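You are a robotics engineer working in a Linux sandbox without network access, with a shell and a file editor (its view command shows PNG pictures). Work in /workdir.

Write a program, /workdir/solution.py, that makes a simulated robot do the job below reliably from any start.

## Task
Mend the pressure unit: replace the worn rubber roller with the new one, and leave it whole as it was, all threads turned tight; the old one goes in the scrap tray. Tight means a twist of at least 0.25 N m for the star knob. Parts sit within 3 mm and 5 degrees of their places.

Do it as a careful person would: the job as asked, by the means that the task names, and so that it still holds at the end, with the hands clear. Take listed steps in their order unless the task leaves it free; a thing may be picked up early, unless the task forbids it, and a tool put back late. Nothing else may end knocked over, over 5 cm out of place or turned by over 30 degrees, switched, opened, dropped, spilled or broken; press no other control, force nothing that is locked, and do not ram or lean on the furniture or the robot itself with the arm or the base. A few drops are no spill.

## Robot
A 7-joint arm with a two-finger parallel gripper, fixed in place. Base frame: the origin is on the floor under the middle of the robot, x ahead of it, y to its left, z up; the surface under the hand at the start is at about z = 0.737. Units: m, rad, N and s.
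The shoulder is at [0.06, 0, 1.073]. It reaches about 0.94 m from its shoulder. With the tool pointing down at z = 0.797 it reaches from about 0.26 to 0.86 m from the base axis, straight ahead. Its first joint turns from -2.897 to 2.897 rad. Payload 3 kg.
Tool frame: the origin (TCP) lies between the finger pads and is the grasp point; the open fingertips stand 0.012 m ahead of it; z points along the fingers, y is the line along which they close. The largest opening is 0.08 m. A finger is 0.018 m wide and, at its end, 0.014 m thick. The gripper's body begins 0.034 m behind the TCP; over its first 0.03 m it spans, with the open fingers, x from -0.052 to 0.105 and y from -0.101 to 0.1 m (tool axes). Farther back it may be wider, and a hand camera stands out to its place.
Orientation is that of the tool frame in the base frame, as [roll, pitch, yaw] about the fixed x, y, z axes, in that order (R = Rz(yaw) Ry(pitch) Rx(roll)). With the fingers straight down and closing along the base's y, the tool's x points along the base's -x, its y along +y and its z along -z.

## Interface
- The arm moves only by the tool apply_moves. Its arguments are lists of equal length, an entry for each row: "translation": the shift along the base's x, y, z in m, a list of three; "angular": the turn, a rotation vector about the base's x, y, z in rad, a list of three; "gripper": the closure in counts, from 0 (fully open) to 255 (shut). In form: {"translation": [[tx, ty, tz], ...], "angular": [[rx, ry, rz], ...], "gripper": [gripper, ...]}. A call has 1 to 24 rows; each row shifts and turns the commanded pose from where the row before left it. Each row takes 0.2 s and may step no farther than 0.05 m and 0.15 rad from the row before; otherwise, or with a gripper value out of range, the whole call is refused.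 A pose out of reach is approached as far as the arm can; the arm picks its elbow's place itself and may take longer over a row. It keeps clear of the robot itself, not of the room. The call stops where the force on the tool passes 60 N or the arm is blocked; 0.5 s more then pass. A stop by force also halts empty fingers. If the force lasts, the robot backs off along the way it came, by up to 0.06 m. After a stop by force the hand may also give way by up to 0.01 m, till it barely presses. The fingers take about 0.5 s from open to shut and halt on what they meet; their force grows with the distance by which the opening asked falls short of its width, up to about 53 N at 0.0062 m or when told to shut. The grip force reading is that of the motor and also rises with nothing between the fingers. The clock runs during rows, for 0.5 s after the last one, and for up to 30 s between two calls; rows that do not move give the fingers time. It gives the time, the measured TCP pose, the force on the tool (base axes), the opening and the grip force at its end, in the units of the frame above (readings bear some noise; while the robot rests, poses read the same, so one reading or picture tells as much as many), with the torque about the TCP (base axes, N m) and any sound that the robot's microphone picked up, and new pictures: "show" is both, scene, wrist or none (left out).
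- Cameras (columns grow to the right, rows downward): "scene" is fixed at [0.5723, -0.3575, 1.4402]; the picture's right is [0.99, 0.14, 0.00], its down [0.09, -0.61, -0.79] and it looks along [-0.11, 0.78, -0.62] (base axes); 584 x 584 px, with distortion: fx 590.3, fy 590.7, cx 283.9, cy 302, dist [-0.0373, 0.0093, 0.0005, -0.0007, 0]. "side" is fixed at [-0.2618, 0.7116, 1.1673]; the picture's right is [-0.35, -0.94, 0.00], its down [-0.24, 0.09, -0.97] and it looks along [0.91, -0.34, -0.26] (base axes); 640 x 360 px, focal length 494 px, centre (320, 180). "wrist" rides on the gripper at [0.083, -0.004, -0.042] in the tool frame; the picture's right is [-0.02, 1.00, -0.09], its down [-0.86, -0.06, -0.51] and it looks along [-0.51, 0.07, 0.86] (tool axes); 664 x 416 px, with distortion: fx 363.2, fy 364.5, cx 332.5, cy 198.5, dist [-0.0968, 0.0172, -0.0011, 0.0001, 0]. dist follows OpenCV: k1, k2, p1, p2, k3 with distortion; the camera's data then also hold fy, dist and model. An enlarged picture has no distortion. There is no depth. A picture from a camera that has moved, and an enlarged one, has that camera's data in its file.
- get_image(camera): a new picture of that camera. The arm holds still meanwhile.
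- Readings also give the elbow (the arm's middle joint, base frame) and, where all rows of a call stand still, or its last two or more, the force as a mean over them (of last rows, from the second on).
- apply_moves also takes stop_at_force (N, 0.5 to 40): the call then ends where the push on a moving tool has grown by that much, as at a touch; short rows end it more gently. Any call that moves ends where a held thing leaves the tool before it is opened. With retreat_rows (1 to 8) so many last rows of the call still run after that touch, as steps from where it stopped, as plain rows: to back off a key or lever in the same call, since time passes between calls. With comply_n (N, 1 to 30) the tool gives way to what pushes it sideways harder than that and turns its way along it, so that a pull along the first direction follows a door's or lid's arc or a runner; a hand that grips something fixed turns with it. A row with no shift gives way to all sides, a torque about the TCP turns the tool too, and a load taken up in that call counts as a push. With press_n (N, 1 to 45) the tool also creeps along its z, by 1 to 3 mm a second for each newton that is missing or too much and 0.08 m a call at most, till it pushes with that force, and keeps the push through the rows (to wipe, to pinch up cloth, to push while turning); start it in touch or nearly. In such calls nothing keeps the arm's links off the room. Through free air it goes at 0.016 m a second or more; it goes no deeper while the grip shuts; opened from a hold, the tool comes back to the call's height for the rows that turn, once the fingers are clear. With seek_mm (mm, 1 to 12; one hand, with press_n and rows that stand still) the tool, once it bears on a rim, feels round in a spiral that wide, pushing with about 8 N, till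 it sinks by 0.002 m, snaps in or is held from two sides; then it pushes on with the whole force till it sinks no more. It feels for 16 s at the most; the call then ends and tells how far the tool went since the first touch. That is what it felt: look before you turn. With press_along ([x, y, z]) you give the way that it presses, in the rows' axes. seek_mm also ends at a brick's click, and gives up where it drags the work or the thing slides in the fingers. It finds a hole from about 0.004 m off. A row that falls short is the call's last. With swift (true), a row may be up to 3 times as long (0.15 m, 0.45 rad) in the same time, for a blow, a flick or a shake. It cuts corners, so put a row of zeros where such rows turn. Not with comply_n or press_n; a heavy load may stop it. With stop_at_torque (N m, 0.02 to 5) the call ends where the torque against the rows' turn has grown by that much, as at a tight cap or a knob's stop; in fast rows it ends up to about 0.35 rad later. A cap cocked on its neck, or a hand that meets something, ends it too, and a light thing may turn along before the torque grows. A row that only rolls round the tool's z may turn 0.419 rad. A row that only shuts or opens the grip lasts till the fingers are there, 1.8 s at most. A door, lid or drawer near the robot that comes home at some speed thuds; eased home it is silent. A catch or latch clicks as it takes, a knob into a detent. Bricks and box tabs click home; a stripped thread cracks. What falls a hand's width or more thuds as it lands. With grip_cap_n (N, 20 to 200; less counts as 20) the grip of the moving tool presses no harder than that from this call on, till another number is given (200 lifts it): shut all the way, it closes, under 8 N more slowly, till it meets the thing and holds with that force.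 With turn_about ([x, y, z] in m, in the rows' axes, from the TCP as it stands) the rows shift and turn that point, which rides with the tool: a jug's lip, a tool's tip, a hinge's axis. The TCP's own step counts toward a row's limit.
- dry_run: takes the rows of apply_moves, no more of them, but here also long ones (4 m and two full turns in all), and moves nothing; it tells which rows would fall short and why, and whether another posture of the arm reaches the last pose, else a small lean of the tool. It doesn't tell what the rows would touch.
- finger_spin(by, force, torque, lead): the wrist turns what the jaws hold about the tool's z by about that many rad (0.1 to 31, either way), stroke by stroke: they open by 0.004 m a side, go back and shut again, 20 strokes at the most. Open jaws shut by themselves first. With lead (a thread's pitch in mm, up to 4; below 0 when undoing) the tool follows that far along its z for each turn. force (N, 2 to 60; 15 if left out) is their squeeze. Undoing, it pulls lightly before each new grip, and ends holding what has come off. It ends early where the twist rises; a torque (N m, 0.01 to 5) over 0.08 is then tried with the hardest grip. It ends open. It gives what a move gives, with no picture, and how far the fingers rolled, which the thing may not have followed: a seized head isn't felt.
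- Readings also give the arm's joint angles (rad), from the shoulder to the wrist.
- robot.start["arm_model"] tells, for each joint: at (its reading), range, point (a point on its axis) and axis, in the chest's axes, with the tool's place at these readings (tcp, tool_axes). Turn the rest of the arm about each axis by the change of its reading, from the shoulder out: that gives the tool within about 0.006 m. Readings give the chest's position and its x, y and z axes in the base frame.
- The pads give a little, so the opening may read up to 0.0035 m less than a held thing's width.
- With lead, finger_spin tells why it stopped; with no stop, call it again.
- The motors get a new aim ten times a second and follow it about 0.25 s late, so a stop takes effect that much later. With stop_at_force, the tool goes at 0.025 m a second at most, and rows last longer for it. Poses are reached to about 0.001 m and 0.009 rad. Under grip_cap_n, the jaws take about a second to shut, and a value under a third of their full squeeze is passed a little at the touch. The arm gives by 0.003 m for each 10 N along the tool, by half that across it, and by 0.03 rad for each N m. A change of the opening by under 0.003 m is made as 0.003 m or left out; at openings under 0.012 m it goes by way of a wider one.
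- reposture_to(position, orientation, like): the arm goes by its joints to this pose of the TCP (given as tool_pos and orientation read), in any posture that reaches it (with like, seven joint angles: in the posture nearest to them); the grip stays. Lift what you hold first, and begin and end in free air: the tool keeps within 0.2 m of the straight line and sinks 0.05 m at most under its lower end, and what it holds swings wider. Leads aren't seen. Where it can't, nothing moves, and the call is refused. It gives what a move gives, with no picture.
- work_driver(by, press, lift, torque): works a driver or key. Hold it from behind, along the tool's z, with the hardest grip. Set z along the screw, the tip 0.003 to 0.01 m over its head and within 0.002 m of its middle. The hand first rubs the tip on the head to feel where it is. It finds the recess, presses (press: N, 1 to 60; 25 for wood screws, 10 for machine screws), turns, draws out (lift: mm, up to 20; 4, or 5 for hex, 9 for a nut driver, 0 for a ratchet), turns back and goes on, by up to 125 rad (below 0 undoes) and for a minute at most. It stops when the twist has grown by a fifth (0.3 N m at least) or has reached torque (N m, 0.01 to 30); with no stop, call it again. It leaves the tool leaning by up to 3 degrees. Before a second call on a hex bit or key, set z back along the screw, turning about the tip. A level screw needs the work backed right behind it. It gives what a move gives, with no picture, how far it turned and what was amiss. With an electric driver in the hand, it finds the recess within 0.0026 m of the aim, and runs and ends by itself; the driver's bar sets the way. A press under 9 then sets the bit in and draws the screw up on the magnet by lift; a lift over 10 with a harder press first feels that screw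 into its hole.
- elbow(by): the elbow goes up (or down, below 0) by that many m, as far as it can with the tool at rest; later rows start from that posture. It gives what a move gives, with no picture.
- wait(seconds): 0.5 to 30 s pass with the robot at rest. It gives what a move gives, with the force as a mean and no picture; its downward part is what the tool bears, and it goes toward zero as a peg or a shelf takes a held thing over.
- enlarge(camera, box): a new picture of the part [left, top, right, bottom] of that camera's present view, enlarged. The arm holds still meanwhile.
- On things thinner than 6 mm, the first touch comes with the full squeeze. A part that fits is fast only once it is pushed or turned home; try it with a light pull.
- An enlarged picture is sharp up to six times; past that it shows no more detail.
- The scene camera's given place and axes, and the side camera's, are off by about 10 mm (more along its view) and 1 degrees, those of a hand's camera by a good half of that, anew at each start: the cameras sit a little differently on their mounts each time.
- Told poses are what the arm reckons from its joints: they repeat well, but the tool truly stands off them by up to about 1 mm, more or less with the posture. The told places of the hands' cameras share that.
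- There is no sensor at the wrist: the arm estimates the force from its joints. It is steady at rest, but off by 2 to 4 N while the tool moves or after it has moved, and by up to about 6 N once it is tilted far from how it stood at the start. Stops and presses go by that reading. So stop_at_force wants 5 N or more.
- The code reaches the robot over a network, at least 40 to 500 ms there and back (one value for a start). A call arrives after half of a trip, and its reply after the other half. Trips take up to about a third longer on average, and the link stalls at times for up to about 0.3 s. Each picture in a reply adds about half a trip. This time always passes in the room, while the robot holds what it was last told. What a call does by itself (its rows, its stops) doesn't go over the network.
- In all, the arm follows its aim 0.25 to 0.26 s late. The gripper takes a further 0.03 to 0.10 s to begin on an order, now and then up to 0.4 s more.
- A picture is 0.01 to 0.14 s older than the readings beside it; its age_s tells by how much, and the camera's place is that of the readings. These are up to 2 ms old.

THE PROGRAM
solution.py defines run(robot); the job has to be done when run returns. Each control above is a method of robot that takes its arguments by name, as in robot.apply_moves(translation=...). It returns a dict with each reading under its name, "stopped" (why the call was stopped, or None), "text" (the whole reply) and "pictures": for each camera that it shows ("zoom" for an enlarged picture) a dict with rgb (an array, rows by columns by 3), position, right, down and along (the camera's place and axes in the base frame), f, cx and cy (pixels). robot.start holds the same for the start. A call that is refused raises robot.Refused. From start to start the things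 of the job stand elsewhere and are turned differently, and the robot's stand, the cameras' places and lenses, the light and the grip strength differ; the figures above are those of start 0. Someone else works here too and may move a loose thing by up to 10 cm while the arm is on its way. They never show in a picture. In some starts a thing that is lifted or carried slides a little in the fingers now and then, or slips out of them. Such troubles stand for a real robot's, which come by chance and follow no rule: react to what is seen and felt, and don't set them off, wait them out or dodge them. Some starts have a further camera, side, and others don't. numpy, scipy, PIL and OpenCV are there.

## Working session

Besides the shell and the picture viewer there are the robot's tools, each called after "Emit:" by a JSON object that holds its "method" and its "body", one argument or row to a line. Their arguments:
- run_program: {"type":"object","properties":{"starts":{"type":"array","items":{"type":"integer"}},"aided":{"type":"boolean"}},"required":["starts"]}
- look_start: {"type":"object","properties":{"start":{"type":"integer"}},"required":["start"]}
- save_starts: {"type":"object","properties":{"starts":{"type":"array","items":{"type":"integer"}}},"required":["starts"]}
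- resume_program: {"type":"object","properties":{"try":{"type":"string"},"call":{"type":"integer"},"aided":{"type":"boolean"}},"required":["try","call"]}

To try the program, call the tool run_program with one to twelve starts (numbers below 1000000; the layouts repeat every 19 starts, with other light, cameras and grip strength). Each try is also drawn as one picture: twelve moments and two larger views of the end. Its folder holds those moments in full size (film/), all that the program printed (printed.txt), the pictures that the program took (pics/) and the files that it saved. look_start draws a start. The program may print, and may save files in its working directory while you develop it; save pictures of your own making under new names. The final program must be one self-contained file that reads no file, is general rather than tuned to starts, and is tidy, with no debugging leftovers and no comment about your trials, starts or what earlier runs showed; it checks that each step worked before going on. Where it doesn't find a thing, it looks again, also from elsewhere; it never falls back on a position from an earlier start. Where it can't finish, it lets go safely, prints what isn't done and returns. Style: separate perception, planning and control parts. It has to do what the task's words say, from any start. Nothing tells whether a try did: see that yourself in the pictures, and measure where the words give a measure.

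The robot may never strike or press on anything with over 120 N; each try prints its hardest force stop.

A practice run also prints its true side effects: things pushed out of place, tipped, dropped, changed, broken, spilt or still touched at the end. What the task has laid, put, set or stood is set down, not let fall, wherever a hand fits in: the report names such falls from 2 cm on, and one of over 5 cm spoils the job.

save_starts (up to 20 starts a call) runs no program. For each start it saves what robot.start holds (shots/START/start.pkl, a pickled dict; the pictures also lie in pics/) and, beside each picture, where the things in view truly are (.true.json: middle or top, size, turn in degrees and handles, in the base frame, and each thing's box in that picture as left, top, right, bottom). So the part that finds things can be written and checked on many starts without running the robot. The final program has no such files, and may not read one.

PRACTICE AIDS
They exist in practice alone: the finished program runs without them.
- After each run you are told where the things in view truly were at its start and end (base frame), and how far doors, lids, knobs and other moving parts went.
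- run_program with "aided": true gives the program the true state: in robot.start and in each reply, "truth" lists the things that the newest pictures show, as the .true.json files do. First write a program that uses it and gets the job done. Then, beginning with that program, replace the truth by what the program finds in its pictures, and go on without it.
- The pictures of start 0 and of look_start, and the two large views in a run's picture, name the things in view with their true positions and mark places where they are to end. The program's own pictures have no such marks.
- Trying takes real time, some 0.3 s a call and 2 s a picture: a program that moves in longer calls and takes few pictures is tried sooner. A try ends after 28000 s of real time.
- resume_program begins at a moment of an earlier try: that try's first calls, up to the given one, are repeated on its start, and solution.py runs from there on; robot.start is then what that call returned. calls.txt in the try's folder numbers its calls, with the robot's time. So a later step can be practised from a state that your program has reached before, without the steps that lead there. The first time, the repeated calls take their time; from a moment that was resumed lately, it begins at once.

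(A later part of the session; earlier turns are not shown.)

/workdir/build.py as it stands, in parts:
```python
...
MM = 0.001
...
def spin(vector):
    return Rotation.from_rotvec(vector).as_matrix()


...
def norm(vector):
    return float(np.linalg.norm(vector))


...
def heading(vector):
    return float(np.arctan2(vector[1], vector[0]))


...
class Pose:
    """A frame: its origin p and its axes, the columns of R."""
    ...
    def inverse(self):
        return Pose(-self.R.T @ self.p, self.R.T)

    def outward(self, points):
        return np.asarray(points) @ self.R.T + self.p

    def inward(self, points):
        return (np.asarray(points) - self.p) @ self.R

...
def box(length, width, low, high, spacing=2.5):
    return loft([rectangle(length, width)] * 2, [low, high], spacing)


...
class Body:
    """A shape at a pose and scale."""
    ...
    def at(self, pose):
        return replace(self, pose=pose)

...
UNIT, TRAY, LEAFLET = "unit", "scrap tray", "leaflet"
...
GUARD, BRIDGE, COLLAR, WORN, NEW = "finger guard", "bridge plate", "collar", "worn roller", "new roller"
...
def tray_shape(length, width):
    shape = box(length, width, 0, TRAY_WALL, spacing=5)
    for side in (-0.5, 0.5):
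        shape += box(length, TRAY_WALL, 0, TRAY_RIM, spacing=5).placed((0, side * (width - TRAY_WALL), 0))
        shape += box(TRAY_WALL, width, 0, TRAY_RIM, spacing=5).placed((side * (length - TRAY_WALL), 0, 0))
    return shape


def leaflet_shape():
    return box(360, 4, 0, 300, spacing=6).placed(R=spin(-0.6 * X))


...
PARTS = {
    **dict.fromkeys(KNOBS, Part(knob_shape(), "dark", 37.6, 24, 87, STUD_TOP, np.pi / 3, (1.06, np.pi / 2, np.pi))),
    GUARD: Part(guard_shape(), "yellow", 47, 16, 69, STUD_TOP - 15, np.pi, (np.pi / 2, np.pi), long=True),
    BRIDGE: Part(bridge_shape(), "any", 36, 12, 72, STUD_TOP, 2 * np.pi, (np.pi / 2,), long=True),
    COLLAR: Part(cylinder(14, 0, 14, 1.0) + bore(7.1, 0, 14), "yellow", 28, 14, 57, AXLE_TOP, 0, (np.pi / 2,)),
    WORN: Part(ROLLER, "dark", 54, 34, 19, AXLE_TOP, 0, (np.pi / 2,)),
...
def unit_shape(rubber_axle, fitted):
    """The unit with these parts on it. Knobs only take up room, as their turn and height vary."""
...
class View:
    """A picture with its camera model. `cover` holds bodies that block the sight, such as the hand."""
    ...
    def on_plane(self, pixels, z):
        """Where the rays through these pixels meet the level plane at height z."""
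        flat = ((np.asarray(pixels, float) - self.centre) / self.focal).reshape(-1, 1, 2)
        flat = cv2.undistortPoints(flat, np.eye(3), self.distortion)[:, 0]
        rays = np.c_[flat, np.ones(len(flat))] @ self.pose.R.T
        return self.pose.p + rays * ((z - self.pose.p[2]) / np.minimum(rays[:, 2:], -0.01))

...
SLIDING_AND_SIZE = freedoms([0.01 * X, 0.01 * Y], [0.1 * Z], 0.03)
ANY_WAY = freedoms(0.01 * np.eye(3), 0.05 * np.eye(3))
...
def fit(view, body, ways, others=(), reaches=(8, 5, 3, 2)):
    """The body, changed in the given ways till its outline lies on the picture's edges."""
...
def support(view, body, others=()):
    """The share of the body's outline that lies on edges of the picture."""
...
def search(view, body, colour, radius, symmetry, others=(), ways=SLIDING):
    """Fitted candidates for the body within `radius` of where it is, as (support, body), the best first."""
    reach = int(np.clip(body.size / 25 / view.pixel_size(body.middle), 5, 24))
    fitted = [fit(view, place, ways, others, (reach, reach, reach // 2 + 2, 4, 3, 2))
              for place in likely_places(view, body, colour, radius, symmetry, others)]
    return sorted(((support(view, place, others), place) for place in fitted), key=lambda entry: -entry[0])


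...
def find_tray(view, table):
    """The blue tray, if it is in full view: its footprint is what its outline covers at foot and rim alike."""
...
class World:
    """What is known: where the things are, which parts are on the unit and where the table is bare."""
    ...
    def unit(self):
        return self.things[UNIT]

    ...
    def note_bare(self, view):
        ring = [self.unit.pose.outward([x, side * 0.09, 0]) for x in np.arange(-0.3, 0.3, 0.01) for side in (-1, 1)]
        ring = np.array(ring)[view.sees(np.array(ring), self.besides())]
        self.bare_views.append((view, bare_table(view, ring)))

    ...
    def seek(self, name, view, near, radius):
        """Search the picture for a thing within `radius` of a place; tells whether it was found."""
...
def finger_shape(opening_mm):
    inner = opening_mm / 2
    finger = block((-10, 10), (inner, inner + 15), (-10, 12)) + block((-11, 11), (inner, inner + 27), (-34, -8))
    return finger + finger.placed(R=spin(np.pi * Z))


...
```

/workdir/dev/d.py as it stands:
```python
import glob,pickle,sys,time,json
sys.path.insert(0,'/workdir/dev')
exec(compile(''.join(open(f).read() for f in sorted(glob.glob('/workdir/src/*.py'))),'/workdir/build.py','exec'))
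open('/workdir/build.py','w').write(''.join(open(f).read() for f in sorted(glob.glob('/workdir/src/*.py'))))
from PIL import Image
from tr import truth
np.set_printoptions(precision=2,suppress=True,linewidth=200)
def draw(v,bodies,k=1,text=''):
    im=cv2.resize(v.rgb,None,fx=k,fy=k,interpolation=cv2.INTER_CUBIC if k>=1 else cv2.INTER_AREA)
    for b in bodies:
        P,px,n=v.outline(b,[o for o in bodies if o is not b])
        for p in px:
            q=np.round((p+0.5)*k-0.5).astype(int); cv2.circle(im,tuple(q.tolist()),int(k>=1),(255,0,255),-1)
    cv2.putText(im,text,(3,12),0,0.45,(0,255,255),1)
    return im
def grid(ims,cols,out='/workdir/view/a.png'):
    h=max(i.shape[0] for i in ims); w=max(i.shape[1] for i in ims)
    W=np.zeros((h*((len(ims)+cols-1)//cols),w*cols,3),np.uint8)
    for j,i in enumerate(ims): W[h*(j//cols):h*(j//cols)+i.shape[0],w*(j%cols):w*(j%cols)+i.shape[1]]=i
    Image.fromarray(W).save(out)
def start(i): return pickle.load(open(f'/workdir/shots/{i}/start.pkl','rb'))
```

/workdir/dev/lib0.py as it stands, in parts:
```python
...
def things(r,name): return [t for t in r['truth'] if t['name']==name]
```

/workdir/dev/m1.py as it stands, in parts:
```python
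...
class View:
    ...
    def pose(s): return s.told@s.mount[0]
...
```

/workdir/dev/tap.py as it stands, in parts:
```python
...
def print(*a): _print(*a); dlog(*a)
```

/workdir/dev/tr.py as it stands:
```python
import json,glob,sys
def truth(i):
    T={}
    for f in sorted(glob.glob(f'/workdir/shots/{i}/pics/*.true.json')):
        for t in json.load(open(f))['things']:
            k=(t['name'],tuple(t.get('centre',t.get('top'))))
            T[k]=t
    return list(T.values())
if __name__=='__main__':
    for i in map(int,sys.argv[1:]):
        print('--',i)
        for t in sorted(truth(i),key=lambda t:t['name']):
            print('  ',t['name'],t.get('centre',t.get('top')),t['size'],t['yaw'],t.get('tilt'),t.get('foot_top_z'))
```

```bash
cd /workdir; for i in 1 2 5 7 9 10; do grep -E "calibrate|read_build" runs/010_start$i/log.txt | cut -c5-; grep search runs/010_start$i/log.txt | cut -c14-17 | tr '\n' ' '; echo; done
cat >> dev/d.py <<'E'
def load(run,k):
    st=pickle.load(open(glob.glob(f'/workdir/runs/{run}/v{k:03d}.pkl')[0],'rb'))
    w=World(); w.table,w.axle,w.fitted=st['table'],st['axle'],st['fitted']
    def B(n,b):
        sh=PARTS[n].shape if n in PARTS else unit_shape(w.axle,w.fitted) if n==UNIT else leaflet_shape() if n==LEAFLET else tray_shape(*(b[3][:2]/MM))
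        return Body(sh,Pose(b[0],b[1]),b[2])
    w.things={n:B(n,b) for n,b in st['things'].items()}
    pic={**st['pic'],'rgb':cv2.imdecode(st['pic']['rgb'],1)}; tool=Pose(*st['tool'])
    v=View(pic,Pose(*st['mount']),[Body(finger_shape(round(st['width']/MM)),tool)])
    v.tool,v.world,v.st=tool,w,st; v.holds=st['holds']; v.load=v.held=None
    if st['load']: v.load=B(st['holds'],st['load']); v.held=v.load.at(tool@v.load.pose)
    return v
E
cat > dev/t2.py <<'E'
from d import *
ims=[]
for i in (1,2,5,7,9,10):
    last=load(f'010_start{i}',7); w=last.world
    for k in (6,0,7):
        v=load(f'010_start{i}',k); v.pose=v.told@Pose(*last.st['mount'])
        w.note_bare(v); m=w.bare_views[-1][1]
        B=[w.unit]
        if k==7:
            t=find_tray(v,w.table); t0=time.time(); ok=w.seek(NEW,v,w.unit.pose.outward(0.25*X),0.3)
            print(i,t and (t.pose.p*1000,np.ptp(t.shape.corners,axis=0)*1000),ok and (w.things[NEW].pose.p*1000,support(v,w.things[NEW],[w.unit])),time.time()-t0)
            B+=[b for b in(t,w.things.get(NEW)) if b]
        v.rgb=v.rgb.copy(); v.rgb[cv2.morphologyEx(m.astype(np.uint8),cv2.MORPH_GRADIENT,np.ones((2,2)))>0]=(0,255,0)
        ims.append(draw(v,B,0.75))
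grid(ims,3)
E
python dev/t2.py
```

```text
calibrate [ 5.  -1.4  4.9] [4.5 6.2 3.5] [106.2 605.5 737.4] y2.22 t0.0 s0.951 [0.71, 0.95, 0.67, 0.81, 0.77, 0.76]
read_build -52 [106.2 605.5 737.4] y2.22 t0.0 s0.951 [4.68, 4.35, 4.34, 4.25, 4.31, 4.3]
0.8, 0.71 0.97 0.61 0.82 0.8, 0.77 
calibrate [ 1.  -8.1 -4.3] [-1.5 -6.1 -1.8] [281.5 679.9 734.1] y10.55 t0.0 s0.943 [0.79, 0.91, 0.82, 0.85, 0.75, 0.84]
read_build -52 [281.5 679.9 734.1] y10.55 t0.0 s0.943 [4.95, 4.53, 4.56, 4.35, 4.37, 4.4]
0.83 0.8, 0.91 0.81 0.85 0.78 0.9, 
calibrate [2.  0.8 7.2] [-8.1 10.9  0.9] [176.2 614.1 730.7] y3.38 t0.0 s0.958 [0.86, 0.85, 0.86, 0.53, 0.85, 0.88]
read_build -52 [176.2 614.1 730.7] y3.38 t0.0 s0.958 [4.82, 4.43, 4.43, 4.28, 4.32, 4.41]
0.85 0.86 0.86 0.88 0.9, 0.85 0.89 
calibrate [ 0.4 -1.4 -7. ] [-0.6  9.9  5. ] [468.5 430.3 734.7] y-35.88 t0.0 s0.961 [0.79, 0.79, 0.78, 0.83, 0.79, 0.87]
read_build -52 [468.5 430.3 734.7] y-35.88 t0.0 s0.961 [4.85, 4.48, 4.47, 4.34, 4.41, 4.49]
0.8, 0.79 0.82 0.77 0.86 0.8, 0.84 
calibrate [-5.2 -0.8 -4.8] [-12.1   7.   12.1] [601.6 442.2 742.5] y-44.40 t0.0 s0.975 [0.71, 0.82, 0.66, 0.77, 0.72, 0.76]
read_build -52 [601.6 442.2 742.5] y-44.40 t0.0 s0.975 [4.44, 4.01, 4.0, 3.9, 3.95, 4.04]
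0.86 0.68 0.83 0.57 0.8, 0.67 0.8, 
calibrate [-2.6 -3.1  1.2] [-4.2  2.2 -1.9] [262.7 714.8 731.2] y-13.69 t0.0 s0.913 [0.69, 0.75, 0.72, 0.75, 0.81, 0.65]
read_build -52 [262.7 714.8 731.2] y-13.69 t0.0 s0.913 [4.39, 4.1, 4.12, 4.02, 4.06, 4.09]
0.85 0.68 0.74 0.75 0.75 0.83 0.64 
1 (array([449.16, 608.31, 737.41]), array([144.25, 111.27,  30.  ])) (array([296.69, 629.41, 737.41]), 0.9375) 0.6366620063781738
2 (array([632.73, 615.57, 734.08]), array([111.23, 134.51,  30.  ])) (array([480.85, 605.35, 734.08]), 0.9895833134651184) 0.37190771102905273
5 (array([532.25, 597.23, 730.7 ]), array([107.03, 133.19,  30.  ])) (array([385.34, 622.3 , 730.7 ]), 1.0) 0.4975109100341797
7 (array([725.3 , 174.41, 734.66]), array([109.64, 125.36,  30.  ])) (array([712.86, 337.93, 734.66]), 0.9591836929321289) 0.4963665008544922
9 (array([850.93, 269.45, 742.49]), array([102.64, 130.08,  30.  ])) (array([760.25, 377.28, 742.49]), 0.9285714030265808) 0.5869972705841064
10 (array([586.97, 672.11, 731.23]), array([102.47, 128.76,  30.  ])) (array([462.9 , 602.02, 731.23]), 0.875) 0.4734339714050293
```

View /workdir/view/a.png

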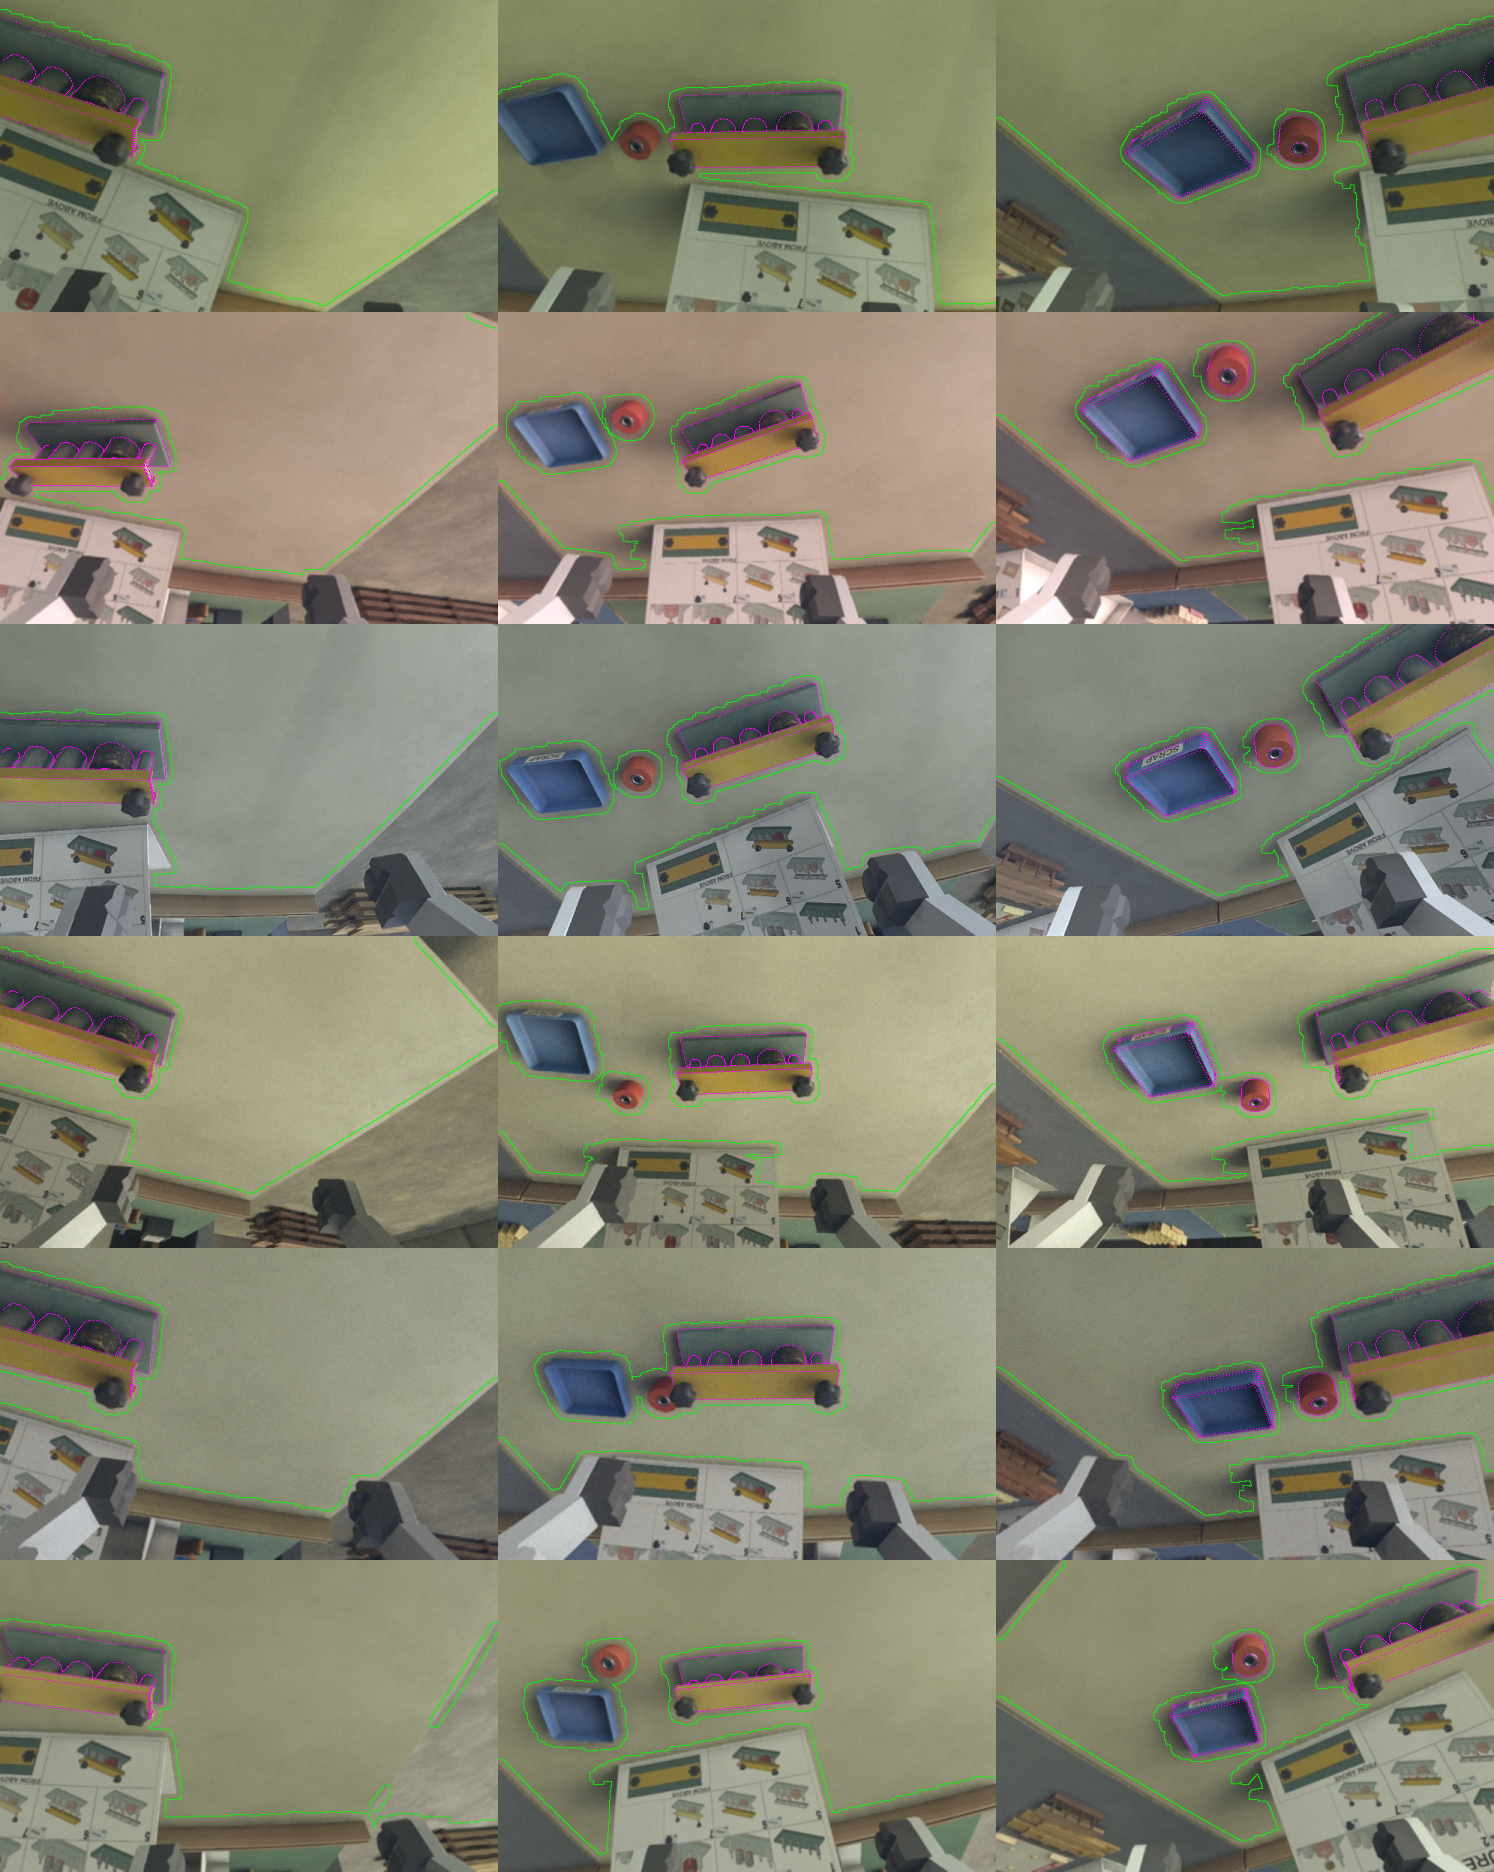

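```bash
cd /workdir && cat > dev/t3.py <<'E'
from d import *
C={1:((690,183),(929,207)),2:((653,524-312),(822,519-312)),5:((649,876-624),(812,804-624)),7:((620,1147-936),(773,1148-936)),9:((605,1442-1248),(803,1453-1248)),10:((620,1762-1560),(804,1730-1560))}
ims=[]
for i,c in C.items():
    last=load(f'010_start{i}',7); w=last.world; V=[load(f'010_start{i}',k) for k in range(8)]
    for v in V: v.pose=v.told@Pose(*last.st['mount'])
    a,b=V[0].on_plane((np.array(c)-[498,0])/0.75,w.table)
    W=norm(a-b); best=None
    for lean in np.arange(0.3,0.9,0.02):
        L=Body(box(W/MM,2,0,280,6),Pose((a+b)/2,spin(heading(a-b)*Z)@spin(-lean*X)))
        L=fit(V[0],L,SLIDING_AND_SIZE,[w.unit]); q=sum(support(V[k],L,[w.unit]) for k in(0,3,6,7))
        if best is None or q>best[0]: best=(q,lean,L)
    L=best[2]
    print(i,round(W*L.scale,3),round(best[1],2),round(best[0],2),w.unit.pose.inward(L.pose.p)*1000,round(np.degrees(L.pose.yaw-w.unit.pose.yaw)))
    if i in(1,7,10):
        sv=View(start(i)['pictures']['scene']); u=search(sv,w.unit,'any',0.08,0,ways=ANY_WAY)[0][1]; sv.pose=w.unit.pose@u.pose.inverse()@sv.pose
        ims+=[draw(sv,[w.unit,L],0.7),draw(V[3],[w.unit,L],0.75)]
grid(ims[::2]+ims[1::2],3)
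E
python dev/t3.py
```

```text
1 0.423 0.5 3.63 [-76.48 150.69   0.  ] -8
2 0.423 0.5 3.27 [126.66 236.12   0.  ] -19
5 0.453 0.32 1.25 [155.44 259.42   0.  ] 11
7 0.422 0.52 3.22 [134.19 275.23   0.  ] -5
9 0.427 0.9 0.63 [122.21 223.89  -0.  ] 0
10 0.422 0.54 3.39 [ 94.35 157.95   0.  ] 6
```

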